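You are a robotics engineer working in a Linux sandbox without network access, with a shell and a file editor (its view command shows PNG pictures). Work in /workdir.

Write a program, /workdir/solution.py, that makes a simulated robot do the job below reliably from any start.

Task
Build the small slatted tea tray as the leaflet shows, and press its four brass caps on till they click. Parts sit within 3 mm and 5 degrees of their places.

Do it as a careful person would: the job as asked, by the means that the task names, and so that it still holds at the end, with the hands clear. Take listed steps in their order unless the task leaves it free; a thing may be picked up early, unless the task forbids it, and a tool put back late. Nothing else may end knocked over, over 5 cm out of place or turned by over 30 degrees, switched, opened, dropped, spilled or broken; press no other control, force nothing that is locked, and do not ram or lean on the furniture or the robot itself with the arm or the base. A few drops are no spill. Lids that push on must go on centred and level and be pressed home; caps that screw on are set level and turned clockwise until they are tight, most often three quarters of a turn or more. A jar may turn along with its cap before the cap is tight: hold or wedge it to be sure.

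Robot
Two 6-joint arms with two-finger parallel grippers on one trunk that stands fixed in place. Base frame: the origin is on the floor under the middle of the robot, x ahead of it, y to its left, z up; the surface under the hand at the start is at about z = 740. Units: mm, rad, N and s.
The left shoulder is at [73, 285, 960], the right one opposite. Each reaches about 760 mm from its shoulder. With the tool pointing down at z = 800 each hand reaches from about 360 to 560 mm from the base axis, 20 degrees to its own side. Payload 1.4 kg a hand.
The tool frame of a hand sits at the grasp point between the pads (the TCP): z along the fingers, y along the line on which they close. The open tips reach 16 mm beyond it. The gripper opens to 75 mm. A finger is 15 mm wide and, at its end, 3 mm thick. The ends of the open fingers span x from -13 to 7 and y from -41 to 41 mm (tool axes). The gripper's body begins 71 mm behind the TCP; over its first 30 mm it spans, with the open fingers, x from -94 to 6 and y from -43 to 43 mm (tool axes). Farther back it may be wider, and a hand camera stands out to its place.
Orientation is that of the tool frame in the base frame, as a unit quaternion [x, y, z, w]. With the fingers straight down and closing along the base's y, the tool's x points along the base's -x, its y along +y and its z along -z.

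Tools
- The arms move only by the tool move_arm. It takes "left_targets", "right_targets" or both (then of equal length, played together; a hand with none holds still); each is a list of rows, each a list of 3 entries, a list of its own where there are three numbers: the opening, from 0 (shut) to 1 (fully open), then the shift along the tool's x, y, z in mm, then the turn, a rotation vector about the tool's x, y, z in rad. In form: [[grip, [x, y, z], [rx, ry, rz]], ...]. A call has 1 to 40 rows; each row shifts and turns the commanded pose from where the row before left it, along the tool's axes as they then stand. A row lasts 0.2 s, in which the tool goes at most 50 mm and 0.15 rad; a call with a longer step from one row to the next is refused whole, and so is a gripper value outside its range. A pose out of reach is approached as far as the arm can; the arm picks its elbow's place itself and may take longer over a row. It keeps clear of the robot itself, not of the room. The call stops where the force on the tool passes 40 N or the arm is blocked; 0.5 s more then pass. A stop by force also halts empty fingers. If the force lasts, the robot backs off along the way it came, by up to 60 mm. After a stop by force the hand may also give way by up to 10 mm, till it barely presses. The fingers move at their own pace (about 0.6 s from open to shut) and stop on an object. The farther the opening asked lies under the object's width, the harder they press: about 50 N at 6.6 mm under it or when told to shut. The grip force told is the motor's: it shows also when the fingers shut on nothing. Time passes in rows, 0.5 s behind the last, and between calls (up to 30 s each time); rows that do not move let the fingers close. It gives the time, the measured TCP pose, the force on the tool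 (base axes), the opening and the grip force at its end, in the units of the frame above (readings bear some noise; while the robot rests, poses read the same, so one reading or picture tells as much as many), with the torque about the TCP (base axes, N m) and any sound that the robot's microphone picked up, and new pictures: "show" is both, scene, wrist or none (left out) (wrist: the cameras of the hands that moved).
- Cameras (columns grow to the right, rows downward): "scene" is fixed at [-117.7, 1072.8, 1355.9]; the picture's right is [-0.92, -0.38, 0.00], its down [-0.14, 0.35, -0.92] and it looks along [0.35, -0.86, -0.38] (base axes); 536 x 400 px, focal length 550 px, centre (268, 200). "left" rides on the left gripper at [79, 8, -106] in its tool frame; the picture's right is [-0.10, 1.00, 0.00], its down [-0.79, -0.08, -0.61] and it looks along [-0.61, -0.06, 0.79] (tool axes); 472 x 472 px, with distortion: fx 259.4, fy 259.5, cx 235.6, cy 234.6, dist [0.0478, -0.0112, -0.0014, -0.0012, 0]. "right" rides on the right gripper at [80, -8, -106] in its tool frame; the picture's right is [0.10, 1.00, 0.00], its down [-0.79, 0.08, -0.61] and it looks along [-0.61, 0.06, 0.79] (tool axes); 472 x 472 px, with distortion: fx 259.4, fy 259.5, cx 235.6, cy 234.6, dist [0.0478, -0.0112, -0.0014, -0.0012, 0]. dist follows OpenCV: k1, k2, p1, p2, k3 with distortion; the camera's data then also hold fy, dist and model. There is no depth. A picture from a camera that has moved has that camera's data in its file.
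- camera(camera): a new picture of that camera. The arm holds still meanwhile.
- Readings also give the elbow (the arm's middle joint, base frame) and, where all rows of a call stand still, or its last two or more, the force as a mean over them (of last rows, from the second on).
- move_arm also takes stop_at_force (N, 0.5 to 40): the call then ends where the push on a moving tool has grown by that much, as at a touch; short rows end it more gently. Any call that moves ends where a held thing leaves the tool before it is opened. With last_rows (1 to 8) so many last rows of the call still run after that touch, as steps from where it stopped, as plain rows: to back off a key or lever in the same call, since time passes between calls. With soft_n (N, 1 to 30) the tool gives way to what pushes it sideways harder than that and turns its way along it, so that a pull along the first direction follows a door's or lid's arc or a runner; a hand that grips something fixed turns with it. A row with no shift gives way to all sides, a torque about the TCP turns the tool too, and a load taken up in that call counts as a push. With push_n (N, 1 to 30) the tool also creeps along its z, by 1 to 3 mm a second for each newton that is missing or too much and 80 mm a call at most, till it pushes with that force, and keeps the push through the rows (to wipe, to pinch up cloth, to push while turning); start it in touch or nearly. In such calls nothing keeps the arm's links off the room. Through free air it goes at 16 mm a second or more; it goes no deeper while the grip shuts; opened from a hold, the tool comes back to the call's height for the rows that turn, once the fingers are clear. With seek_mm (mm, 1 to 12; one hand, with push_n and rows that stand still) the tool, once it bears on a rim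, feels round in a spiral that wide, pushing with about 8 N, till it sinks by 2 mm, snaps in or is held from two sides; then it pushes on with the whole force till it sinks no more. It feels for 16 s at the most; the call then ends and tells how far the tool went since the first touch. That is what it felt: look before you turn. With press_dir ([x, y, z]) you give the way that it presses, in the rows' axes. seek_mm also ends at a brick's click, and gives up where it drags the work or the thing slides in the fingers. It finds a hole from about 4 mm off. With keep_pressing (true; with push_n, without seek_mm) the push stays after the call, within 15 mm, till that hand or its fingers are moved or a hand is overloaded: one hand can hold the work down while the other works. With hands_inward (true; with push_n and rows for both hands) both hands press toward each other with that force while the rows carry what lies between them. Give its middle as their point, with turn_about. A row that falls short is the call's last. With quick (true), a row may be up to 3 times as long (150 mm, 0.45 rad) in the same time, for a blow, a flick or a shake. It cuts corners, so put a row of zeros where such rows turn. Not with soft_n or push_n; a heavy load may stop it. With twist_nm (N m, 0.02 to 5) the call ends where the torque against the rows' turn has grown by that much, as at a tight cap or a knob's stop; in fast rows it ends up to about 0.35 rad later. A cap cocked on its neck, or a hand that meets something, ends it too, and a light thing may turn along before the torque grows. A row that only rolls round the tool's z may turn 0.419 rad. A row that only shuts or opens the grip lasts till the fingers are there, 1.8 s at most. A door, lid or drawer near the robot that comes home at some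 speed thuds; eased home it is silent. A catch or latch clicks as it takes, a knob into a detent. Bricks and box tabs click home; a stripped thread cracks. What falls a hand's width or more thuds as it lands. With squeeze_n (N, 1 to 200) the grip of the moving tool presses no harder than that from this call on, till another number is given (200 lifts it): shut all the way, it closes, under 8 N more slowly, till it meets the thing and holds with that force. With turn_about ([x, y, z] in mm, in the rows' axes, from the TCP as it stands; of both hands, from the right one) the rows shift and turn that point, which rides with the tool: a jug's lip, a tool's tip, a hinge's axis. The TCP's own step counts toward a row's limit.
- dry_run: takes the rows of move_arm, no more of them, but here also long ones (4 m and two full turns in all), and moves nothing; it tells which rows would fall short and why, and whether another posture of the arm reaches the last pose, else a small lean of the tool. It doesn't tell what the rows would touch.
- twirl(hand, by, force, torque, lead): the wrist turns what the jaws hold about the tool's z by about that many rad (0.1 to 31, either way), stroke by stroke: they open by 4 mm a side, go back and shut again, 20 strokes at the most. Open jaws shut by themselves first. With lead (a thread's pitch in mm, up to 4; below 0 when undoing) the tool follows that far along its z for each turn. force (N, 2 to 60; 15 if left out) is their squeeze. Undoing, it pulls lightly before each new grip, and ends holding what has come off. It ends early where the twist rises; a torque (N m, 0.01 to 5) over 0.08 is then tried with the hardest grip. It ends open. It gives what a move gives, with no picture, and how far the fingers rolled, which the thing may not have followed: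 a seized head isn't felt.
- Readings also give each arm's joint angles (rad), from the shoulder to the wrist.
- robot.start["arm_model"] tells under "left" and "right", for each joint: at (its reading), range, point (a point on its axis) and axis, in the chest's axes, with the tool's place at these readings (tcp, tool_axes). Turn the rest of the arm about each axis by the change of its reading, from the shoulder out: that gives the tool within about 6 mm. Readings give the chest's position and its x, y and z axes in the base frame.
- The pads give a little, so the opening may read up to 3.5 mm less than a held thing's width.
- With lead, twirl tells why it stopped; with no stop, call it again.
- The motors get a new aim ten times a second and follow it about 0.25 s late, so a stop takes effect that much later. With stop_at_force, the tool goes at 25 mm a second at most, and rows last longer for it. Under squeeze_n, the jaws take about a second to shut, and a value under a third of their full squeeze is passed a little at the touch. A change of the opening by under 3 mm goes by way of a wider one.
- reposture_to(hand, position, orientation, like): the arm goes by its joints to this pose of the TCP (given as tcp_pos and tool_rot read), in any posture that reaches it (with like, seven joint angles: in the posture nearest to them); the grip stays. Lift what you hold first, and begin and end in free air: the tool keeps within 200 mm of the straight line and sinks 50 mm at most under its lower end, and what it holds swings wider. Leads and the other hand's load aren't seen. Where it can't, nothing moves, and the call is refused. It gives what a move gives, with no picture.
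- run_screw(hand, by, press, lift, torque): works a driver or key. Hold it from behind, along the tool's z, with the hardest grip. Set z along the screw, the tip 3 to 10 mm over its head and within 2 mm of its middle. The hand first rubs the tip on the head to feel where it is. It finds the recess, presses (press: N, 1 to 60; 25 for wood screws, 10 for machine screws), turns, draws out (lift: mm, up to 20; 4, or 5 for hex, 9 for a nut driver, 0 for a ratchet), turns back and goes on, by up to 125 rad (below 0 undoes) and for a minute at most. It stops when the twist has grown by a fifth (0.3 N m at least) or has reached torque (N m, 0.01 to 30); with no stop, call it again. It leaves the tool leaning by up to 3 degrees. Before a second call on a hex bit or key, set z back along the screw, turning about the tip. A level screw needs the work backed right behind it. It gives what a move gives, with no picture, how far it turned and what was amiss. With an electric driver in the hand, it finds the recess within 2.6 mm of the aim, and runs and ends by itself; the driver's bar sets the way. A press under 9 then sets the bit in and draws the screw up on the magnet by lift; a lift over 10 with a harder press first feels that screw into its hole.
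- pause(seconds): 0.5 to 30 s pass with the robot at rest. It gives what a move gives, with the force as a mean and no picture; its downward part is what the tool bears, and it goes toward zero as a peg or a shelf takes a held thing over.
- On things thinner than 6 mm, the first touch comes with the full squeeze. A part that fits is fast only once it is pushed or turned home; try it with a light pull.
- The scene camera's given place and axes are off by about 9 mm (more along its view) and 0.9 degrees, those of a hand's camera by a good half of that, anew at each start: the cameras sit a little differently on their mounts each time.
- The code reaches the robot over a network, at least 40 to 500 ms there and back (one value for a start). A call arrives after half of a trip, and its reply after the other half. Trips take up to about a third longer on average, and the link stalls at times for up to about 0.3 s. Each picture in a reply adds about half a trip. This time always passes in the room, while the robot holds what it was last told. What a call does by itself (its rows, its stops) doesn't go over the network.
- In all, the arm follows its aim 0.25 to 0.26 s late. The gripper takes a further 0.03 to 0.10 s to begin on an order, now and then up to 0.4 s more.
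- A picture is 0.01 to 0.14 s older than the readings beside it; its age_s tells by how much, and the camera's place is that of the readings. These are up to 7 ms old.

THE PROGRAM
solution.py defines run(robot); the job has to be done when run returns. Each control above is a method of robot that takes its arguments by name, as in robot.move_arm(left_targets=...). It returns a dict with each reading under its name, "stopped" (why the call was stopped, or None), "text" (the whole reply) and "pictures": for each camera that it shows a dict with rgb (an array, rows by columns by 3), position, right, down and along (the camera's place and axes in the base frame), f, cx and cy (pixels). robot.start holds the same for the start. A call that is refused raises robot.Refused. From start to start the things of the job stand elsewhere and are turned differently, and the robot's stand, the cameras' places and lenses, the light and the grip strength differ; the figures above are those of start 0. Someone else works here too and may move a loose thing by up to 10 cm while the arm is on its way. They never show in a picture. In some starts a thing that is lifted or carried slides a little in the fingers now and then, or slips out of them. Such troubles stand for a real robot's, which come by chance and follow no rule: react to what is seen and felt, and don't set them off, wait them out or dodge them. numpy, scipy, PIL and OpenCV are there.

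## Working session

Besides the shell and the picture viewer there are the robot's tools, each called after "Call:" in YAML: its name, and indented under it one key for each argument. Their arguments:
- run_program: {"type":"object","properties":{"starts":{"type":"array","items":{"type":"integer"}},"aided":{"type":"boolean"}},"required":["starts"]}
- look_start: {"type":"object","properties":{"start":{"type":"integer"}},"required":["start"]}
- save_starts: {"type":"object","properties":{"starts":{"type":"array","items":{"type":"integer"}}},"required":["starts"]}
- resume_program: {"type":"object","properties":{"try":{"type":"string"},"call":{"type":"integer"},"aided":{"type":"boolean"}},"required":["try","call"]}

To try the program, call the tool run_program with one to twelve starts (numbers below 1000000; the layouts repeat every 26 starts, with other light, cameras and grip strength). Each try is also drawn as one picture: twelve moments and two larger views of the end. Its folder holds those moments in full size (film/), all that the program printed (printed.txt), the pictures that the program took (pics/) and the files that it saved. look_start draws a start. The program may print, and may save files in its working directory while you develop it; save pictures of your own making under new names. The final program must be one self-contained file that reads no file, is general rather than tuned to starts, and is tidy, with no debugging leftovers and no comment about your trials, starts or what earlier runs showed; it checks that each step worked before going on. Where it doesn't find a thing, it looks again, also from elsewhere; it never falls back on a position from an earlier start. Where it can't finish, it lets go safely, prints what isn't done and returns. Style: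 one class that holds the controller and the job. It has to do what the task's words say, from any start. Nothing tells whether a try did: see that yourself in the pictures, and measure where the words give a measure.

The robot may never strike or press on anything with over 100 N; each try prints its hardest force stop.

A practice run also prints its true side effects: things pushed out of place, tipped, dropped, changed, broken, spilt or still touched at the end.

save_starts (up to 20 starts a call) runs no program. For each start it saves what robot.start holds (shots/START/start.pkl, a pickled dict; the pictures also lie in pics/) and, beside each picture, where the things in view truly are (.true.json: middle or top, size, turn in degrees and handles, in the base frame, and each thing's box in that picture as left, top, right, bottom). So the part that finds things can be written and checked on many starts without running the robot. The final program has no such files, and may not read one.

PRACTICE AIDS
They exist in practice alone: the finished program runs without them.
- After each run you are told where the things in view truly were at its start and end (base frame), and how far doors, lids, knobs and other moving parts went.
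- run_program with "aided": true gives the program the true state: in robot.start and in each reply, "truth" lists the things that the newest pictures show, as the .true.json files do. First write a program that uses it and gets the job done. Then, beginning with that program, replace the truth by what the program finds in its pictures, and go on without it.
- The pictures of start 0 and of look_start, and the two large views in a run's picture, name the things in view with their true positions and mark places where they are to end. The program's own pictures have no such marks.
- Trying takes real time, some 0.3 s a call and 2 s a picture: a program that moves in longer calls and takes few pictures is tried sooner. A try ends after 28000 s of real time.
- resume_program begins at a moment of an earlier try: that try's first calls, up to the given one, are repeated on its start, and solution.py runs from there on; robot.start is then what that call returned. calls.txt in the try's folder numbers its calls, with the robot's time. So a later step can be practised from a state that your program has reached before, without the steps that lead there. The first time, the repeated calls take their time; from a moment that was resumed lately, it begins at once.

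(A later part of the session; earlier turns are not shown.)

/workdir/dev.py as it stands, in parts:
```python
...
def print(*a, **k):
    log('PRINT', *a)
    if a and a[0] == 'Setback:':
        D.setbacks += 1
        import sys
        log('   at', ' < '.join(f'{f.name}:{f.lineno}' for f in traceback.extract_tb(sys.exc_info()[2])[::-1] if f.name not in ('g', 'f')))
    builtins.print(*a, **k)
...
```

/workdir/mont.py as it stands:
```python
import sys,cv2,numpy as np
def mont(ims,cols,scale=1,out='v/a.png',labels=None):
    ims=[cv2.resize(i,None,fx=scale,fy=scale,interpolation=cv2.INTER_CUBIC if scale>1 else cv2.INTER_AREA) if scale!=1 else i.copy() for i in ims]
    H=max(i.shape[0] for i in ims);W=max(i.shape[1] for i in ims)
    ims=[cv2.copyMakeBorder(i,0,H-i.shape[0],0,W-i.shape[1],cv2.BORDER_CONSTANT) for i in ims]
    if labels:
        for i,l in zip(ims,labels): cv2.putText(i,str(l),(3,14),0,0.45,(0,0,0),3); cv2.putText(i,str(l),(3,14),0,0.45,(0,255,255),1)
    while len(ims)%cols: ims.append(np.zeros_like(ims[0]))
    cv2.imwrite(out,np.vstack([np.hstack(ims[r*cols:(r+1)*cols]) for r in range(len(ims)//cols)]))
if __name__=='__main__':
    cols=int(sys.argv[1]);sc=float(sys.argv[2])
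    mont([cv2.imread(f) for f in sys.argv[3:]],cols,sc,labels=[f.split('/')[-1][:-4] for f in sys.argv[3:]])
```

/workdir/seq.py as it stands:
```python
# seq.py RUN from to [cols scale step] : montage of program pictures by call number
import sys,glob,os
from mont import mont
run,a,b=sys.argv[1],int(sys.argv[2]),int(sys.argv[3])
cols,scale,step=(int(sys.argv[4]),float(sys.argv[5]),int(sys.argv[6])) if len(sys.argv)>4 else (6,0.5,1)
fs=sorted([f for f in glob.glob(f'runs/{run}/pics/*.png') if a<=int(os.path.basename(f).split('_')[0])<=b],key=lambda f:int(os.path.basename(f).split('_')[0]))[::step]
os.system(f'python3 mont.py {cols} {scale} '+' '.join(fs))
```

```bash
cd /workdir && sed -n 60,135p mock.py | cut -c1-220
```

```text
            if seat.kind==t.kind and np.linalg.norm((s.frame.place@seat.place-t.place)[:3,3])<3.5: return seat
    def settle(s,t):
        seat=s.seat_of(t)
        if seat:
            seat.filled=True;s.parts=[p for p in s.parts if p is not t];s.frame.shape=tray_shape(s.seats);return
        if t is not s.frame:
            if t.kind in TURNED and t.place[2,2]<.7: t.kind,q=TURNED[t.kind];t.shape=SHAPES[t.kind];t.place=t.place@q
            if t.place[2,2]<.9: s.ev.append('TILT')
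        t.place=levelled(t.place);z=surface(s.g,t.place[:3,3])
        if abs(z-t.place[2,3])>5: s.ev.append(f'DROP{t.place[2,3]-z:.0f}')
        t.place[2,3]=z
        if t is s.frame and (covered(s.g,t.place,228,152)&s.g.boards).sum()>20: s.ev.append('ONBOARD')
class Mock(TrayBuilder):
    def view(s,hand):
        v=Record(hand=hand,lens=LENS,joints=hand.joints,width=hand.width,camera=camera_pose(hand,hand.joints));v.free=gripper_mask(LENS,(472,472),mount_pose(hand),v.width,3);return v
    def calibrate(s):
        for h in s.hands: h.trim*=0
        for h in s.hands: s.park(h)
        s.frame=make_thing('frame',s.robot.frame.place)
    def look_round(s):
        for h in sorted(s.hands,key=lambda h:h.parked): s.survey(h)
        s.frame.place=s.robot.frame.place
    def take_stock(s,v):
        s.ground=s.robot.g;s.ground.blocked=~s.ground.table;s.parts=[make_thing(plain_kind(p.kind),p.place) for p in s.robot.parts];s.update_heights()
    def identify(s,part):
        n=len(list(s.close_views(apply(part.place,Z*7),93,4)))
        t=min(s.robot.parts,key=lambda t:np.linalg.norm((t.place-part.place)[:3,3]));part.kind,part.shape,part.place,part.sure=t.kind,t.shape,t.place,True
        if n<4: s.robot.ev.append('NOVIEW')
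    def observe(s,view,thing,doubt,others,needed,margin=0):
        R=s.robot;mid=lambda t:apply(t.place,Z*SIZES[t.kind][2]/2)
        C=[t for t in R.all()+[make_thing(x.kind,R.frame.place@x.place) for x in R.seats if x.filled] if plain_kind(t.kind)==plain_kind(thing.kind)]
        t=min(C,key=lambda t:np.linalg.norm(mid(t)-mid(thing)));good=np.linalg.norm(mid(t)-mid(thing))<12
        e=visible_edges(view,thing.shape,inverse(view.camera)@thing.place,[(inverse(thing.place)@o.place,o.shape.boxes) for o in others]);n=e.weight@e.outline
        if n<(0 if 'cap' in thing.kind else 30 if thing is s.frame else 15): R.ev.append(f'BLIND:{thing.kind}{n:.0f}@{view.hand.tool[2,3]-TABLE:.0f}')
        if good and t.kind==thing.kind and len(GRIPS[t.kind].turns)<3: thing.place=min(t.place@GRIPS[t.kind].turns,key=lambda p:abs(p-thing.place)[:3,:3].sum())
        return Record(good=good,merit=float(good),seen=n,surprise=0)
    def review(s,seat,*v):
        n=len(list(s.seat_views(seat,.4)))
        if n<4: s.robot.ev.append('NOSEATVIEW')
        s.mark(seat,any(x.filled and np.allclose(x.place,seat.place) for x in s.robot.seats));return seat.filled
    def pick(s,plan):
        A=plan.tool[:3,:3];side=abs(np.degrees(np.arcsin(A[2,1])));s.robot.what=plan.part.kind[0]+plan.hand.name[0].upper()+(f'{plan.costs.min():.0f}' if plan.costs.min()>5 else '')+('' if plan.direct else '>')+('T' if p
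        s.robot.ev.append(s.robot.what);return super().pick(plan)
    def rake(s,plan):
        s.robot.what='rake';t=min(s.robot.parts,key=lambda t:np.linalg.norm((t.place-plan.part.place)[:3,3]));d=(plan.part.place@plan.turn)[:3,1]*plan.pull;s.robot.ev.append(f'RAKE{t.kind}{np.linalg.norm(d):.0f}')
        o=s.observe_loose;n=[0]
        def f(*a):
            n[0]+=1
            if n[0]==2: t.place=pose(d)@t.place;s.robot.H=None
            o(*a)
        s.observe_loose=f
        try: super().rake(plan)
        finally: del s.observe_loose
    def drag(s,plan):
        s.robot.what='drag';s.robot.ev.append(f'DRAG{plan.hand.name[0].upper()}{plan.goal[:2,3].astype(int).tolist()}{np.degrees(heading(inverse(s.frame.place)@plan.goal)):.0f}'.replace(' ',''));super().drag(plan)
if __name__=='__main__':
  for i in map(int,sys.argv[1:]) if len(sys.argv)>1 else range(26):
    t0=time.time();R=Fake(i);R.what='';j=Mock(R);out=[];print=lambda *a:out.append(' '.join(map(str,a)))
    try: j.build()
    except Exception: out.append(traceback.format_exc()[-500:])
    del print;print(i,f'{R.t:.0f}s {R.calls}c {time.time()-t0:.0f}cpu',R.worst,*R.ev,'|',*[o for o in out if 'built' not in o][:3],flush=True)
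```

Call:
run_program:
  starts: [39,45,49,51]

```text
start 39: the program ran to its end; ended at 1476 s after 475 calls; force stops 0; side effects: none; picture: runs/040_start39/film.png
truly, at the start (base frame, mm): tea tray frame middle [436.0, 48.0, 773.0], turned 4.0 degrees; small drip pan middle [554.0, -254.0, 759.0], turned 83.0 degrees; tray slat middle [276.0, 208.0, 747.0], turned -93.0 degrees; tray slat middle [340.0, 392.0, 755.0], turned -85.0 degrees; tray slat middle [401.0, 320.0, 755.0], turned -90.0 degrees; tray slat middle [444.0, 320.0, 755.0], turned -90.0 degrees; tray slat middle [487.0, 320.0, 755.0], turned -90.0 degrees; tray slat middle [526.0, 341.0, 755.0], turned -91.0 degrees; notched bearer middle [599.0, 53.0, 749.0], turned -110.0 degrees; end rail middle [302.0, -280.0, 754.0], turned -124.0 degrees; notched bearer middle [588.0, 382.0, 757.0], turned 119.0 degrees; end rail middle [388.0, -110.0, 754.0], turned 16.0 degrees; brass cap middle [268.0, 8.0, 747.0], turned 119.0 degrees; brass cap middle [469.0, -396.0, 747.0], turned -88.0 degrees; brass cap middle [270.0, -108.0, 747.0], turned 5.0 degrees; brass cap middle [449.0, -355.0, 747.0], turned 84.0 degrees
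truly, at the end (base frame, mm): tea tray frame middle [435.0, 49.0, 773.0], turned 4.0 degrees; small drip pan middle [436.0, 50.0, 759.0], turned 4.0 degrees; tray slat middle [434.0, 60.0, 779.0], turned -176.0 degrees; tray slat middle [435.0, 39.0, 779.0], turned -176.0 degrees; tray slat middle [438.0, 18.0, 779.0], turned -176.0 degrees; tray slat middle [439.0, -3.0, 779.0], turned -176.0 degrees; tray slat middle [434.0, 81.0, 779.0], turned -176.0 degrees; tray slat middle [432.0, 102.0, 779.0], turned -176.0 degrees; notched bearer middle [375.0, 45.0, 772.0], turned 94.0 degrees; end rail middle [328.0, 41.0, 792.0], turned -86.0 degrees; notched bearer middle [495.0, 54.0, 772.0], turned 94.0 degrees; end rail middle [542.0, 57.0, 792.0], turned -86.0 degrees; brass cap middle [538.0, 109.0, 805.0], turned -71.0 degrees; brass cap middle [324.0, 93.0, 805.0], turned 51.0 degrees; brass cap middle [332.0, -11.0, 805.0], turned 69.0 degrees; brass cap middle [546.0, 5.0, 805.0], turned 117.0 degrees
The tray is built.

start 45: the program ran to its end; ended at 1655 s after 541 calls; force stops 0; side effects: none; picture: runs/040_start45/film.png
truly, at the start (base frame, mm): tea tray frame middle [467.0, -10.0, 773.0], turned -92.0 degrees; small drip pan middle [490.0, -260.0, 759.0], turned -90.0 degrees; tray slat middle [259.0, 173.0, 755.0], turned 101.0 degrees; tray slat middle [308.0, 270.0, 755.0], turned -90.0 degrees; tray slat middle [351.0, 270.0, 755.0], turned -90.0 degrees; tray slat middle [394.0, 270.0, 755.0], turned -90.0 degrees; tray slat middle [431.0, 275.0, 755.0], turned 85.0 degrees; tray slat middle [614.0, 333.0, 747.0], turned 92.0 degrees; notched bearer middle [497.0, 224.0, 757.0], turned -103.0 degrees;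 end rail middle [280.0, -18.0, 746.0], turned -128.0 degrees; notched bearer middle [565.0, 270.0, 757.0], turned -90.0 degrees; end rail middle [340.0, -421.0, 751.0], turned 82.0 degrees; brass cap middle [350.0, 76.0, 747.0], turned -58.0 degrees; brass cap middle [391.0, -291.0, 755.0], turned -106.0 degrees; brass cap middle [398.0, -222.0, 755.0], turned 76.0 degrees; brass cap middle [441.0, -386.0, 747.0], turned -43.0 degrees
truly, at the end (base frame, mm): tea tray frame middle [468.0, -9.0, 773.0], turned -92.0 degrees; small drip pan middle [469.0, -8.0, 759.0], turned -92.0 degrees; tray slat middle [522.0, -11.0, 779.0], turned 88.0 degrees; tray slat middle [480.0, -9.0, 779.0], turned 88.0 degrees; tray slat middle [438.0, -8.0, 779.0], turned 88.0 degrees; tray slat middle [501.0, -11.0, 779.0], turned -92.0 degrees; tray slat middle [417.0, -8.0, 779.0], turned -92.0 degrees; tray slat middle [459.0, -8.0, 779.0], turned -92.0 degrees; notched bearer middle [471.0, 50.0, 772.0], turned 178.0 degrees; end rail middle [472.0, 97.0, 792.0], turned -1.0 degrees; notched bearer middle [467.0, -70.0, 772.0], turned -2.0 degrees; end rail middle [465.0, -117.0, 792.0], turned 178.0 degrees; brass cap middle [420.0, 99.0, 805.0], turned 121.0 degrees; brass cap middle [517.0, -118.0, 805.0], turned 177.0 degrees; brass cap middle [413.0, -115.0, 805.0], turned 0.0 degrees; brass cap middle [524.0, 96.0, 805.0], turned -165.0 degrees
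Setback: the bearer has been moved
The tray is built.

start 49: the program ran to its end; ended at 2015 s after 632 calls; force stops 0; side effects: none; picture: runs/040_start49/film.png
truly, at the start (base frame, mm): tea tray frame middle [533.0, -29.0, 773.0], turned -92.0 degrees; small drip pan middle [611.0, -284.0, 759.0], turned -90.0 degrees; tray slat middle [330.0, 306.0, 747.0], turned 82.0 degrees; tray slat middle [408.0, 220.0, 755.0], turned -90.0 degrees; tray slat middle [451.0, 220.0, 755.0], turned -90.0 degrees; tray slat middle [494.0, 220.0, 755.0], turned -90.0 degrees; tray slat middle [537.0, 220.0, 755.0], turned -90.0 degrees; tray slat middle [580.0, 220.0, 755.0], turned -90.0 degrees; notched bearer middle [623.0, 220.0, 757.0], turned -90.0 degrees; end rail middle [482.0, -291.0, 754.0], turned -90.0 degrees; notched bearer middle [651.0, -44.0, 749.0], turned 91.0 degrees; end rail middle [382.0, -287.0, 754.0], turned -115.0 degrees; brass cap middle [336.0, -20.0, 747.0], turned -76.0 degrees; brass cap middle [343.0, 60.0, 747.0], turned -87.0 degrees; brass cap middle [416.0, 10.0, 747.0], turned 151.0 degrees; brass cap middle [406.0, -459.0, 747.0], turned -18.0 degrees
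truly, at the end (base frame, mm): tea tray frame middle [480.0, -41.0, 773.0], turned -101.0 degrees; small drip pan middle [478.0, -41.0, 759.0], turned -101.0 degrees; tray slat middle [511.0, -47.0, 779.0], turned 79.0 degrees; tray slat middle [532.0, -51.0, 779.0], turned -101.0 degrees; tray slat middle [490.0, -44.0, 779.0], turned -101.0 degrees; tray slat middle [449.0, -35.0, 779.0], turned -101.0 degrees; tray slat middle [428.0, -32.0, 779.0], turned -101.0 degrees; tray slat middle [470.0, -39.0, 779.0], turned -101.0 degrees; notched bearer middle [491.0, 18.0, 772.0], turned -11.0 degrees; end rail middle [500.0, 64.0, 792.0], turned -11.0 degrees; notched bearer middle [469.0, -100.0, 772.0], turned -11.0 degrees; end rail middle [459.0, -146.0, 792.0], turned 169.0 degrees; brass cap middle [511.0, -156.0, 805.0], turned -162.0 degrees; brass cap middle [551.0, 54.0, 805.0], turned -128.0 degrees; brass cap middle [449.0, 74.0, 805.0], turned 179.0 degrees; brass cap middle [408.0, -136.0, 805.0], turned -89.0 degrees
Setback: the frame is not where it was
Setback: the rail does not go into its seat
The tray is built.

start 51: the program ran to its end; ended at 1316 s after 445 calls; force stops 0; side effects: none; picture: runs/040_start51/film.png
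truly, at the start (base frame, mm): tea tray frame middle [424.0, -149.0, 773.0], turned -91.0 degrees; small drip pan middle [501.0, -507.0, 759.0], turned -88.0 degrees; tray slat middle [265.0, 120.0, 755.0], turned -90.0 degrees; tray slat middle [300.0, 167.0, 755.0], turned -92.0 degrees; tray slat middle [351.0, 120.0, 755.0], turned -90.0 degrees; tray slat middle [394.0, 120.0, 755.0], turned -90.0 degrees; tray slat middle [437.0, 120.0, 755.0], turned -90.0 degrees; tray slat middle [558.0, 148.0, 755.0], turned -93.0 degrees; notched bearer middle [683.0, 141.0, 749.0], turned 126.0 degrees; end rail middle [290.0, -585.0, 750.0], turned -76.0 degrees; notched bearer middle [542.0, -164.0, 749.0], turned -93.0 degrees; end rail middle [329.0, -410.0, 754.0], turned -90.0 degrees; brass cap middle [228.0, -568.0, 747.0], turned -149.0 degrees; brass cap middle [263.0, -353.0, 755.0], turned -60.0 degrees; brass cap middle [380.0, -496.0, 755.0], turned -177.0 degrees; brass cap middle [266.0, -267.0, 747.0], turned 36.0 degrees
truly, at the end (base frame, mm): tea tray frame middle [425.0, -149.0, 773.0], turned -91.0 degrees; small drip pan middle [426.0, -150.0, 759.0], turned 89.0 degrees; tray slat middle [478.0, -150.0, 779.0], turned -91.0 degrees; tray slat middle [457.0, -151.0, 779.0], turned -92.0 degrees; tray slat middle [373.0, -148.0, 779.0], turned -91.0 degrees; tray slat middle [395.0, -149.0, 779.0], turned -91.0 degrees; tray slat middle [436.0, -150.0, 779.0], turned -91.0 degrees; tray slat middle [416.0, -150.0, 779.0], turned -91.0 degrees; notched bearer middle [425.0, -210.0, 772.0], turned -1.0 degrees; end rail middle [428.0, -43.0, 792.0], turned -1.0 degrees; notched bearer middle [427.0, -89.0, 772.0], turned -1.0 degrees; end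 rail middle [423.0, -257.0, 792.0], turned -1.0 degrees; brass cap middle [371.0, -255.0, 805.0], turned 120.0 degrees; brass cap middle [475.0, -258.0, 805.0], turned -121.0 degrees; brass cap middle [376.0, -41.0, 805.0], turned -88.0 degrees; brass cap middle [480.0, -44.0, 805.0], turned 124.0 degrees
The tray is built.
```

```bash
cd /workdir; cmp solution.py final_v3.py && echo "solution is v3"; ls runs | tail -5
```

```text
solution is v3
039_start37
040_start39
040_start45
040_start49
040_start51
```

```bash
cd /workdir && n=$(ls runs/040_start49/pics/*.png | tail -1 | xargs basename | cut -d_ -f1); echo $n; python3 seq.py 040_start49 80 580 14 0.24 2;  python3 -c "
from PIL import Image
print(Image.open('v/a.png').size)"
```

```text
693
(1582, 791)
```

View /workdir/v/a.png

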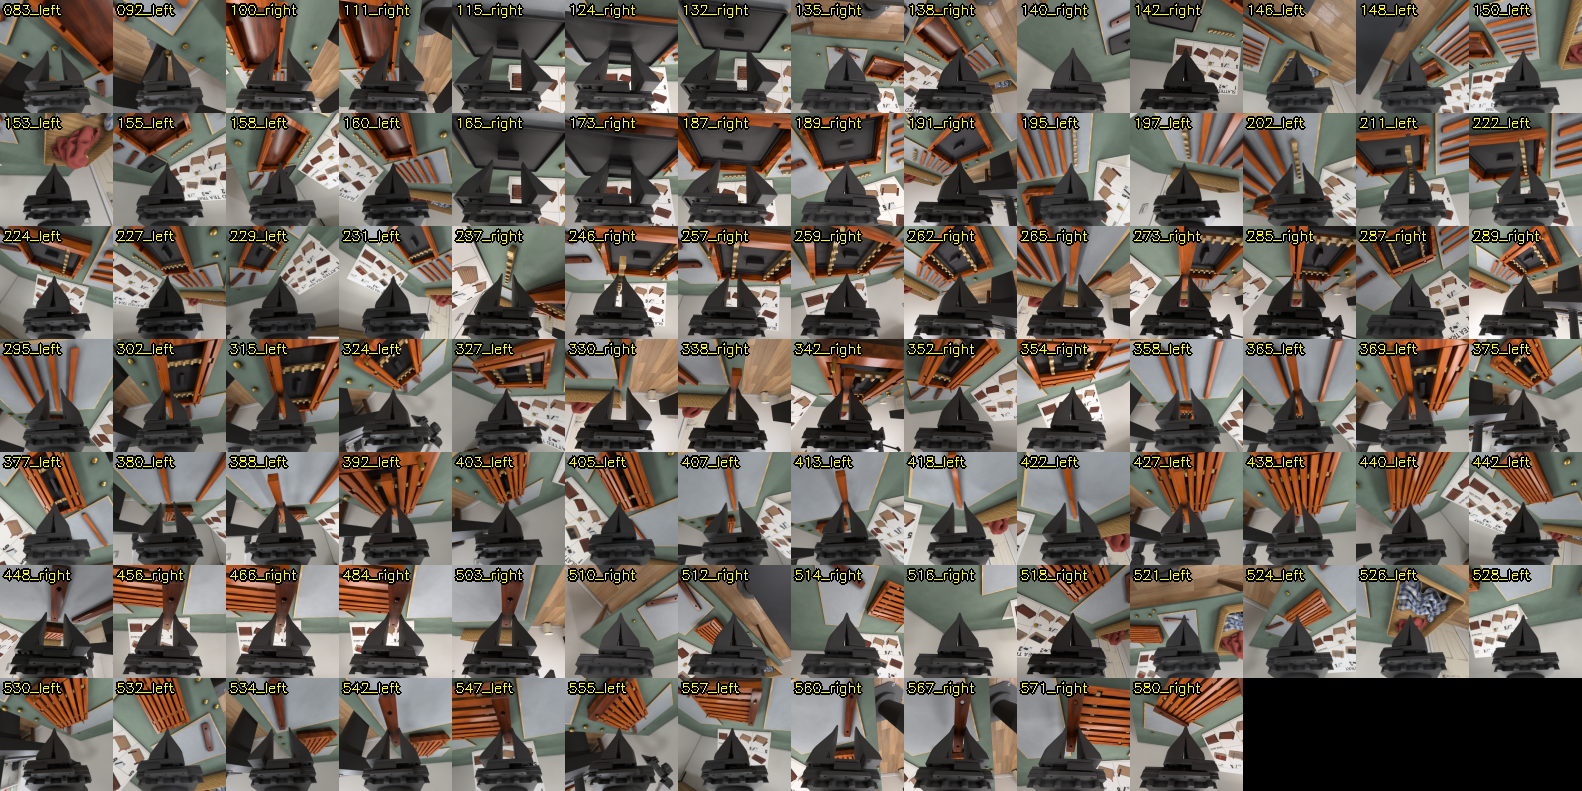

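Call:
run_program:
  starts: [27,31,33,35,43,46]

```text
start 27: the program ran to its end; ended at 2032 s after 649 calls; force stops 0; side effects: none; picture: runs/041_start27/film.png
truly, at the start (base frame, mm): tea tray frame middle [581.0, 5.0, 773.0], turned -104.0 degrees; small drip pan middle [616.0, -299.0, 759.0], turned -93.0 degrees; tray slat middle [365.0, 270.0, 755.0], turned -90.0 degrees; tray slat middle [408.0, 270.0, 755.0], turned -90.0 degrees; tray slat middle [322.0, 149.0, 747.0], turned 91.0 degrees; tray slat middle [456.0, 345.0, 755.0], turned 98.0 degrees; tray slat middle [537.0, 270.0, 755.0], turned -90.0 degrees; tray slat middle [580.0, 270.0, 755.0], turned -90.0 degrees; notched bearer middle [623.0, 270.0, 757.0], turned -90.0 degrees; end rail middle [438.0, -226.0, 754.0], turned -30.0 degrees; notched bearer middle [796.0, 323.0, 749.0], turned -37.0 degrees; end rail middle [396.0, -417.0, 751.0], turned 118.0 degrees; brass cap middle [394.0, 114.0, 747.0], turned -77.0 degrees; brass cap middle [332.0, -88.0, 747.0], turned -126.0 degrees; brass cap middle [413.0, -108.0, 747.0], turned -90.0 degrees; brass cap middle [331.0, -294.0, 747.0], turned 34.0 degrees
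truly, at the end (base frame, mm): tea tray frame middle [453.0, -13.0, 773.0], turned -94.0 degrees; small drip pan middle [452.0, -13.0, 759.0], turned -94.0 degrees; tray slat middle [465.0, -14.0, 779.0], turned 86.0 degrees; tray slat middle [486.0, -15.0, 779.0], turned 86.0 degrees; tray slat middle [506.0, -17.0, 779.0], turned 86.0 degrees; tray slat middle [402.0, -10.0, 779.0], turned -94.0 degrees; tray slat middle [423.0, -10.0, 779.0], turned 86.0 degrees; tray slat middle [444.0, -12.0, 779.0], turned -94.0 degrees; notched bearer middle [458.0, 46.0, 772.0], turned 176.0 degrees; end rail middle [461.0, 94.0, 792.0], turned -4.0 degrees; notched bearer middle [450.0, -74.0, 772.0], turned -4.0 degrees; end rail middle [446.0, -120.0, 792.0], turned 177.0 degrees; brass cap middle [409.0, 97.0, 805.0], turned -156.0 degrees; brass cap middle [513.0, 90.0, 805.0], turned 110.0 degrees; brass cap middle [498.0, -124.0, 805.0], turned -160.0 degrees; brass cap middle [394.0, -117.0, 805.0], turned -30.0 degrees
Setback: the rail does not go into its seat
The tray is built.

start 31: the program ran to its end; ended at 1919 s after 600 calls; force stops 0; side effects: none; picture: runs/041_start31/film.png
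truly, at the start (base frame, mm): tea tray frame middle [392.0, 1.0, 773.0], turned 176.0 degrees; small drip pan middle [484.0, -387.0, 759.0], turned 62.0 degrees; tray slat middle [215.0, 220.0, 755.0], turned -90.0 degrees; tray slat middle [258.0, 220.0, 755.0], turned -90.0 degrees; tray slat middle [171.0, 244.0, 747.0], turned 96.0 degrees; tray slat middle [331.0, 250.0, 755.0], turned 87.0 degrees; tray slat middle [387.0, 220.0, 755.0], turned -90.0 degrees; tray slat middle [438.0, 292.0, 755.0], turned -87.0 degrees; notched bearer middle [479.0, 228.0, 757.0], turned 92.0 degrees; end rail middle [240.0, -508.0, 746.0], turned 160.0 degrees; notched bearer middle [525.0, 292.0, 757.0], turned -73.0 degrees; end rail middle [227.0, -370.0, 754.0], turned 180.0 degrees; brass cap middle [358.0, -212.0, 755.0], turned 55.0 degrees; brass cap middle [437.0, -110.0, 747.0], turned 77.0 degrees; brass cap middle [449.0, -170.0, 747.0], turned 115.0 degrees; brass cap middle [211.0, -142.0, 747.0], turned -108.0 degrees
truly, at the end (base frame, mm): tea tray frame middle [391.0, 2.0, 773.0], turned 176.0 degrees; tray slat middle [392.0, 12.0, 779.0], turned 176.0 degrees; tray slat middle [393.0, 33.0, 779.0], turned 176.0 degrees; tray slat middle [390.0, -8.0, 779.0], turned -4.0 degrees; tray slat middle [390.0, -29.0, 779.0], turned 176.0 degrees; tray slat middle [388.0, -50.0, 779.0], turned -4.0 degrees; tray slat middle [394.0, 55.0, 779.0], turned 176.0 degrees; notched bearer middle [451.0, -2.0, 772.0], turned 86.0 degrees; end rail middle [284.0, 8.0, 792.0], turned -94.0 degrees; notched bearer middle [331.0, 6.0, 772.0], turned -94.0 degrees; end rail middle [498.0, -4.0, 792.0], turned 87.0 degrees; brass cap middle [495.0, -57.0, 805.0],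 turned -24.0 degrees; brass cap middle [281.0, -44.0, 805.0], turned -77.0 degrees; brass cap middle [287.0, 60.0, 805.0], turned -159.0 degrees; brass cap middle [501.0, 47.0, 805.0], turned -51.0 degrees; bamboo washing basket middle [400.0, 600.0, 777.0], turned -90.0 degrees
Setback: the bearer has been moved
Setback: the rail does not go into its seat
Setback: the rail does not go into its seat
The tray is built.

start 33: the program ran to its end; ended at 1800 s after 587 calls; force stops 0; side effects: none; picture: runs/041_start33/film.png
truly, at the start (base frame, mm): tea tray frame middle [425.0, 9.0, 773.0], turned -94.0 degrees; small drip pan middle [506.0, -324.0, 759.0], turned -180.0 degrees; tray slat middle [271.0, 343.0, 755.0], turned 92.0 degrees; tray slat middle [301.0, 270.0, 755.0], turned -90.0 degrees; tray slat middle [344.0, 270.0, 755.0], turned -90.0 degrees; tray slat middle [387.0, 270.0, 755.0], turned -90.0 degrees; tray slat middle [430.0, 270.0, 755.0], turned -90.0 degrees; notched bearer middle [634.0, 281.0, 749.0], turned -26.0 degrees; end rail middle [267.0, -218.0, 754.0], turned -89.0 degrees; notched bearer middle [495.0, 241.0, 757.0], turned 113.0 degrees; end rail middle [237.0, 0.0, 746.0], turned -33.0 degrees; brass cap middle [296.0, -336.0, 755.0], turned -77.0 degrees; brass cap middle [201.0, -117.0, 747.0], turned -79.0 degrees; brass cap middle [262.0, -109.0, 747.0], turned 79.0 degrees; brass cap middle [313.0, -257.0, 755.0], turned 26.0 degrees; slat board middle [365.0, 270.0, 744.0], turned -90.0 degrees
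truly, at the end (base frame, mm): tea tray frame middle [427.0, 11.0, 773.0], turned -94.0 degrees; small drip pan middle [428.0, 11.0, 759.0], turned -94.0 degrees; tray slat middle [417.0, 12.0, 779.0], turned 85.0 degrees; tray slat middle [437.0, 11.0, 779.0], turned -95.0 degrees; tray slat middle [396.0, 14.0, 779.0], turned -95.0 degrees; tray slat middle [459.0, 8.0, 779.0], turned 85.0 degrees; tray slat middle [375.0, 15.0, 779.0], turned 85.0 degrees; tray slat middle [480.0, 7.0, 779.0], turned 85.0 degrees; notched bearer middle [422.0, -49.0, 772.0], turned -4.0 degrees; end rail middle [435.0, 118.0, 792.0], turned -4.0 degrees; notched bearer middle [432.0, 71.0, 772.0], turned 175.0 degrees; end rail middle [419.0, -96.0, 792.0], turned -4.0 degrees; brass cap middle [471.0, -100.0, 805.0], turned -142.0 degrees; brass cap middle [487.0, 114.0, 805.0], turned -9.0 degrees; brass cap middle [383.0, 122.0, 805.0], turned -151.0 degrees; brass cap middle [367.0, -92.0, 805.0], turned -53.0 degrees
Setback: the slat has left the fingers
Setback: the cap does not go into its seat
The tray is built.

start 35: the program ran to its end; ended at 1317 s after 452 calls; force stops 0; side effects: none; picture: runs/041_start35/film.png
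truly, at the start (base frame, mm): tea tray frame middle [439.0, -36.0, 773.0], turned 80.0 degrees; small drip pan middle [590.0, -310.0, 759.0], turned -90.0 degrees; tray slat middle [365.0, 220.0, 755.0], turned -90.0 degrees; tray slat middle [408.0, 220.0, 755.0], turned -90.0 degrees; tray slat middle [451.0, 220.0, 755.0], turned -90.0 degrees; tray slat middle [486.0, 267.0, 755.0], turned 86.0 degrees; tray slat middle [537.0, 220.0, 755.0], turned -90.0 degrees; tray slat middle [580.0, 220.0, 755.0], turned -90.0 degrees; notched bearer middle [623.0, 220.0, 757.0], turned -90.0 degrees; end rail middle [483.0, -310.0, 754.0], turned -90.0 degrees; notched bearer middle [716.0, 276.0, 754.0], turned 133.0 degrees; end rail middle [504.0, -497.0, 746.0], turned 23.0 degrees; brass cap middle [623.0, -85.0, 747.0], turned -49.0 degrees; brass cap middle [576.0, -142.0, 747.0], turned 74.0 degrees; brass cap middle [329.0, -188.0, 747.0], turned 27.0 degrees; brass cap middle [374.0, -481.0, 747.0], turned 76.0 degrees
truly, at the end (base frame, mm): tea tray frame middle [438.0, -36.0, 773.0], turned 81.0 degrees; small drip pan middle [438.0, -37.0, 759.0], turned -99.0 degrees; tray slat middle [490.0, -45.0, 779.0], turned -99.0 degrees; tray slat middle [470.0, -42.0, 779.0], turned -99.0 degrees; tray slat middle [449.0, -38.0, 779.0], turned -99.0 degrees; tray slat middle [408.0, -31.0, 779.0], turned -99.0 degrees; tray slat middle [387.0, -28.0, 779.0], turned 81.0 degrees; tray slat middle [429.0, -34.0, 779.0], turned -99.0 degrees; notched bearer middle [448.0, 23.0, 772.0], turned 171.0 degrees; end rail middle [421.0, -142.0, 792.0], turned 171.0 degrees; notched bearer middle [429.0, -96.0, 772.0], turned 171.0 degrees; end rail middle [455.0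, 70.0, 792.0], turned -9.0 degrees; brass cap middle [507.0, 61.0, 805.0], turned -14.0 degrees; brass cap middle [473.0, -150.0, 805.0], turned 80.0 degrees; brass cap middle [404.0, 77.0, 805.0], turned -177.0 degrees; brass cap middle [370.0, -134.0, 805.0], turned 7.0 degrees
The tray is built.

start 43: the program ran to its end; ended at 2001 s after 622 calls; force stops 0; side effects: none; picture: runs/041_start43/film.png
truly, at the start (base frame, mm): tea tray frame middle [597.0, 15.0, 773.0], turned -91.0 degrees; small drip pan middle [640.0, -260.0, 759.0], turned -90.0 degrees; tray slat middle [377.0, 105.0, 747.0], turned -92.0 degrees; tray slat middle [458.0, 270.0, 755.0], turned -90.0 degrees; tray slat middle [501.0, 270.0, 755.0], turned -90.0 degrees; tray slat middle [544.0, 270.0, 755.0], turned -90.0 degrees; tray slat middle [425.0, 81.0, 751.0], turned -87.0 degrees; tray slat middle [630.0, 270.0, 755.0], turned -90.0 degrees; notched bearer middle [721.0, 138.0, 755.0], turned 98.0 degrees; end rail middle [483.0, -275.0, 754.0], turned 27.0 degrees; notched bearer middle [786.0, 277.0, 753.0], turned -31.0 degrees; end rail middle [450.0, -455.0, 746.0], turned -166.0 degrees; brass cap middle [381.0, -169.0, 747.0], turned 103.0 degrees; brass cap middle [493.0, 33.0, 747.0], turned -18.0 degrees; brass cap middle [386.0, -60.0, 747.0], turned -150.0 degrees; brass cap middle [732.0, -95.0, 747.0], turned 8.0 degrees
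truly, at the end (base frame, mm): tea tray frame middle [442.0, 18.0, 773.0], turned -86.0 degrees; small drip pan middle [442.0, 17.0, 759.0], turned -86.0 degrees; tray slat middle [454.0, 19.0, 779.0], turned -86.0 degrees; tray slat middle [495.0, 22.0, 779.0], turned 94.0 degrees; tray slat middle [412.0, 16.0, 779.0], turned 94.0 degrees; tray slat middle [391.0, 15.0, 779.0], turned 94.0 degrees; tray slat middle [474.0, 20.0, 779.0], turned -86.0 degrees; tray slat middle [433.0, 18.0, 779.0], turned 94.0 degrees; notched bearer middle [438.0, 78.0, 772.0], turned -176.0 degrees; end rail middle [450.0, -88.0, 792.0], turned 4.0 degrees; notched bearer middle [447.0, -42.0, 772.0], turned 4.0 degrees; end rail middle [435.0, 125.0, 792.0], turned -176.0 degrees; brass cap middle [399.0, -93.0, 805.0], turned 32.0 degrees; brass cap middle [502.0, -85.0, 805.0], turned 59.0 degrees; brass cap middle [383.0, 121.0, 805.0], turned -144.0 degrees; brass cap middle [486.0, 129.0, 805.0], turned 10.0 degrees
The tray is built.

start 46: the program ran to its end; ended at 1482 s after 485 calls; force stops 0; side effects: none; picture: runs/041_start46/film.png
truly, at the start (base frame, mm): tea tray frame middle [508.0, 49.0, 773.0], turned -104.0 degrees; small drip pan middle [540.0, -210.0, 759.0], turned -90.0 degrees; tray slat middle [272.0, 362.0, 747.0], turned 96.0 degrees; tray slat middle [358.0, 320.0, 755.0], turned -90.0 degrees; tray slat middle [316.0, 254.0, 755.0], turned 91.0 degrees; tray slat middle [444.0, 320.0, 755.0], turned -90.0 degrees; tray slat middle [734.0, 388.0, 747.0], turned -67.0 degrees; tray slat middle [530.0, 320.0, 755.0], turned -90.0 degrees; notched bearer middle [573.0, 320.0, 757.0], turned -90.0 degrees; end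 rail middle [281.0, -131.0, 746.0], turned 87.0 degrees; notched bearer middle [479.0, 390.0, 757.0], turned 93.0 degrees; end rail middle [346.0, -348.0, 752.0], turned -125.0 degrees; brass cap middle [267.0, -316.0, 747.0], turned 106.0 degrees; brass cap middle [324.0, 124.0, 747.0], turned 20.0 degrees; brass cap middle [325.0, 78.0, 747.0], turned -89.0 degrees; brass cap middle [279.0, -239.0, 747.0], turned -167.0 degrees
truly, at the end (base frame, mm): tea tray frame middle [453.0, 44.0, 773.0], turned -102.0 degrees; small drip pan middle [452.0, 44.0, 759.0], turned -102.0 degrees; tray slat middle [464.0, 42.0, 779.0], turned 78.0 degrees; tray slat middle [484.0, 38.0, 779.0], turned 78.0 degrees; tray slat middle [423.0, 50.0, 779.0], turned 78.0 degrees; tray slat middle [505.0, 33.0, 779.0], turned 78.0 degrees; tray slat middle [443.0, 47.0, 779.0], turned -102.0 degrees; tray slat middle [402.0, 55.0, 779.0], turned 77.0 degrees; notched bearer middle [440.0, -15.0, 772.0], turned -12.0 degrees; end rail middle [476.0, 148.0, 792.0], turned 168.0 degrees; notched bearer middle [466.0, 102.0, 772.0], turned -12.0 degrees; end rail middle [430.0, -61.0, 792.0], turned 168.0 degrees; brass cap middle [481.0, -72.0, 805.0], turned 34.0 degrees; brass cap middle [526.0, 137.0, 805.0], turned -113.0 degrees; brass cap middle [425.0, 159.0, 805.0], turned -71.0 degrees; checked towel middle [394.0, 700.0, 762.0], its own corners [[302.0, 799.0, 771.0], [302.0, 593.0, 774.0], [489.0, 606.0, 746.0], [500.0, 817.0, 746.0]], 36% lying open
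Setback: the fallen cap is not where it was
The tray is built.
```

```bash
cd /workdir; A=$(ls runs/041_start46/pics/*.png | tail -4); B=$(ls runs/041_start31/pics/*.png | tail -4); python3 mont.py 4 0.85 $A $B; cp v/a.png v/b.png; python3 seq.py 041_start31 80 240 10 0.33 1
```

```text
(no output)
```

View /workdir/v/b.png

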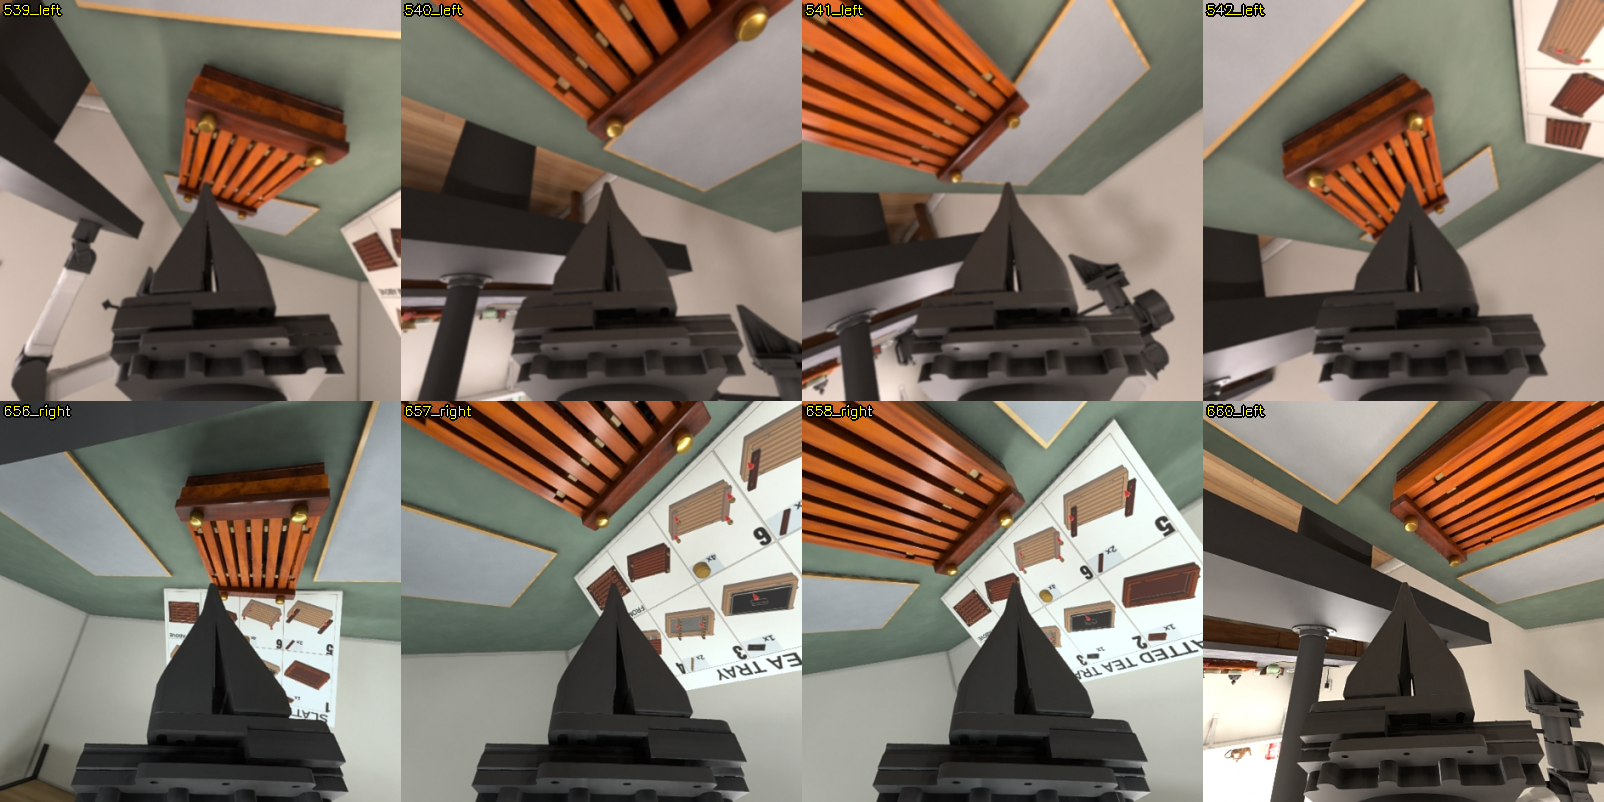

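View /workdir/v/a.png

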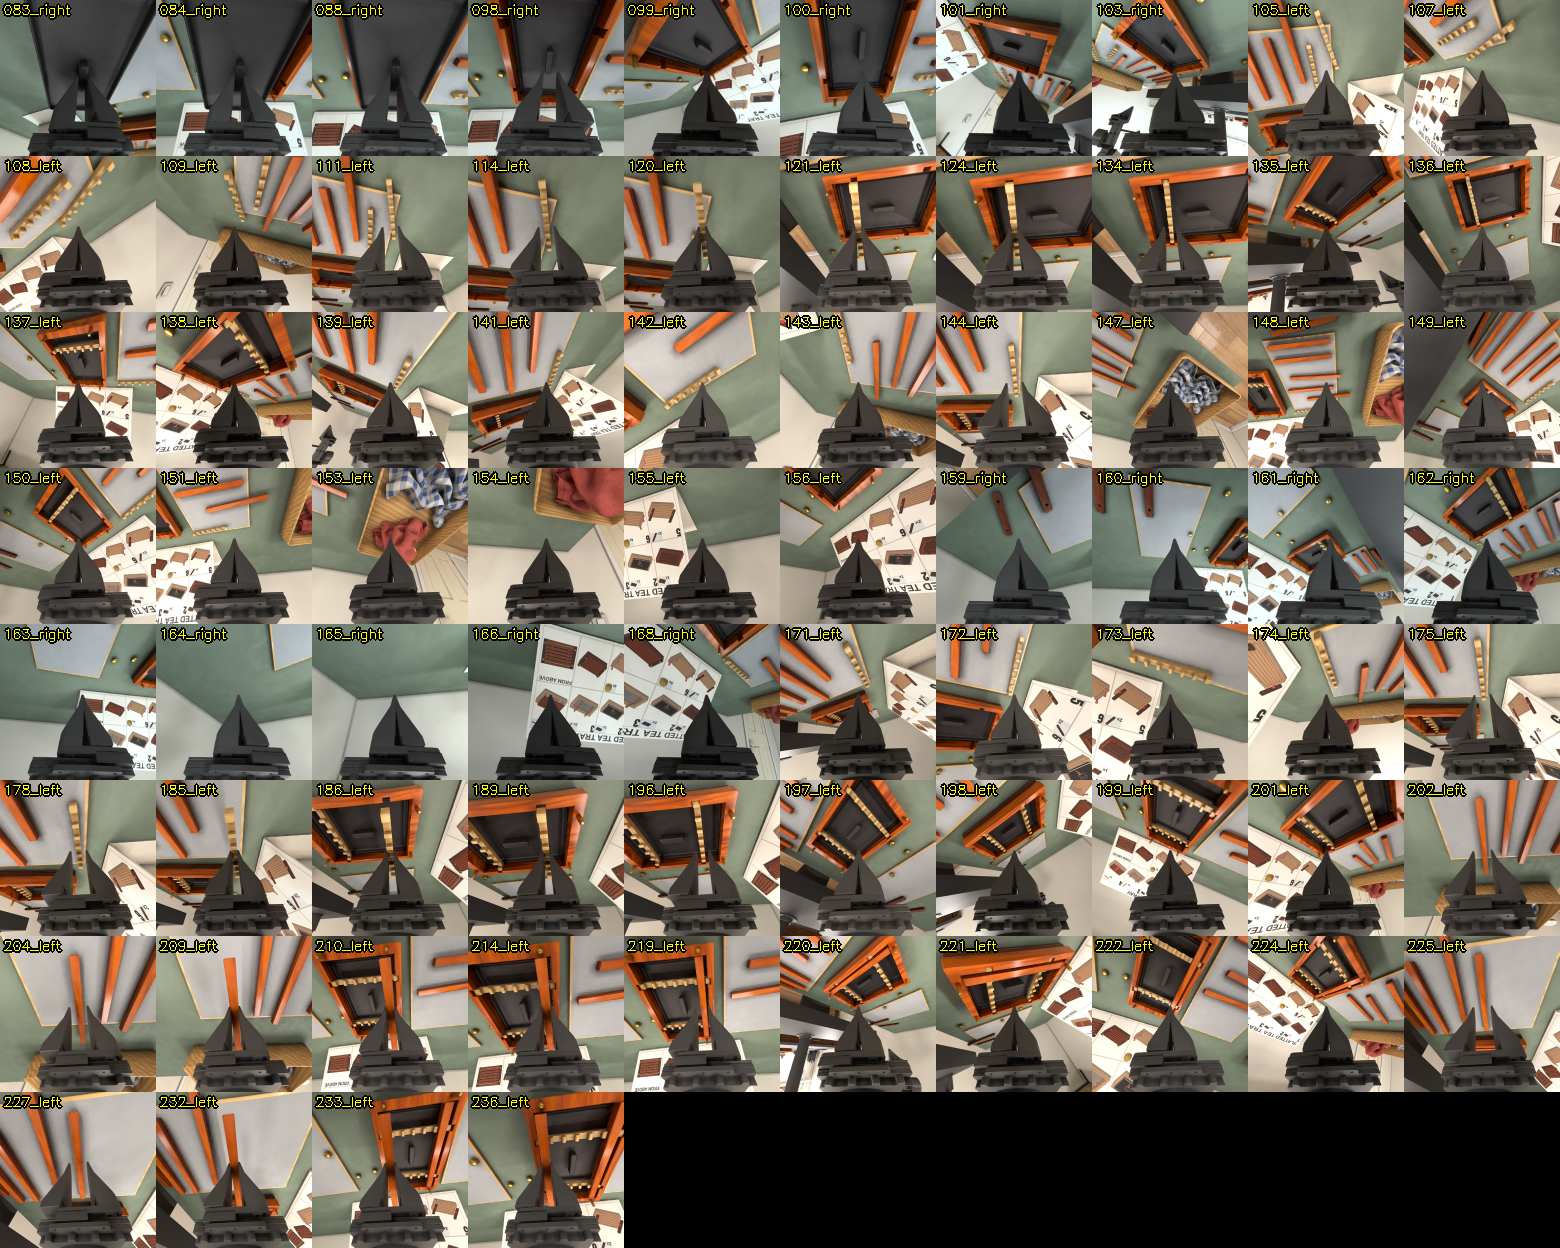

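```bash
cd /workdir
grep -n "ENTRIES\b" -B6 -A22 src/d_grips.py | sed -n 1,60p | cut -c1-170; ls runs/040_start49/pics/*.png | xargs -n1 basename | awk -F_ '$1>=445 && $1<=510' | tr '\n' ' '; echo; sed -n 1,200p runs/041_start31/printed.txt | head; P=runs/040_start49/pics; python3 mont.py 4 0.9 $(ls $P/*.png | awk -F/ '{split($NF,a,"_"); if(a[1]>=455 && a[1]<=503) print}')
```

```text
130-
131-
132-# How a part is felt into its seat, stage by stage. One bottom corner, the toe, leads. A stage gives the toe's offset
133-# from the seat's mouth (along, across, up), the part's roll and pitch in degrees, the force that the toe is to exert
134-# (along, across, up) and that of the other end (across, up). A tilted part has room to spare in a tight opening.
135-STIR = [(x, y, -2, 0, 0, 0, 0, -0.4, 0, -0.4) for x, y in ((0, 0), (2.5, 0), (0, 2.5), (-3, 0), (0, -2.5), (2.5, 0), (0, 0))]
136:ENTRIES = {'pan': [(-6, -6, -6, 7, 9, 0, 0, 0, 0, 0),
137-                   (2, -6, -6, 7, 8, 0.7, 0, 0, 0, 0),
138-                   (2, -5, -6, 7, 0, 0.7, 0, 0, 0, 0),
139-                   (0, 2, -6, 6, 0, 0, 0.5, 0, 0.5, 0),
140-                   (0, 2, -7, 0, 0, 0, 0.5, -0.3, 0.5, -0.3),
141-                   (-2, 0, -10, 0, 0, 0, 0, -0.5, 0, -0.5),
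142-                   (0, 0, -14, 0, 0, 0, 0, -0.5, 0, -0.5)],
143-           'bearer': [(-2.7, -3, -4.6, 20, 4, 0, 0, 0, 0, 0),
144-                      (-2.7, -3, -4.6, 20, 4, 0, 0, -0.7, 0, 0),
145-                      (1.5, -2.5, -4.6, 20, 4, 0, 0, -0.7, 0, 0),
146-                      (1.5, -2.5, -4.6, 20, 3, 1.7, 0, -0.7, 0, 0),
147-                      (1.5, -2.5, -4.6, 20, 0, 1.7, 0, -0.7, 0, -0.7),
148-                      (0.5, -0.5, -4.6, 20, 0, 0.7, 2.2, -0.8, 0.5, -0.8),
149-                      (0, -0.5, -4.6, 17, 0, 0.3, 0.7, -0.8, 2.4, -0.8),
150-                      (0, 0, -5, 12, 0, 0, 2, -0.8, 1, -0.8),
151-                      (0, 0, -5.5, 7, 0, 0, 1, -0.8, 2.2, -0.8),
152-                      (0, 0, -7, 0, 0, 0, 1.2, -1, 1.2, -1),
153-                      (0, 0, -11, 0, 0, 0, 0, -0.7, 0, -0.7)],
154-           'slat': [(-8, 0, -9, 0, 10, 0, 0, 0, 0, 0),
155-                    (2, 0, -9, 0, 9, 0.7, 0, 0, 0, 0),
156-                    (3, 0, -8, 0, 3, 0.7, 0, -0.2, 0, 0),
157-                    (2, 0, -8, 0, -1, 0.7, 0, -0.2, 0, -0.3),
158-                    (0, 0, -8.5, 0, 0, 0, 0, -0.4, 0, -0.4),
445_right.png 448_right.png 455_right.png 456_right.png 459_right.png 466_right.png 474_right.png 484_right.png 494_right.png 503_right.png 508_right.png 510_right.png 
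Setback: the bearer has been moved
Setback: the rail does not go into its seat
Setback: the rail does not go into its seat
The tray is built.
```

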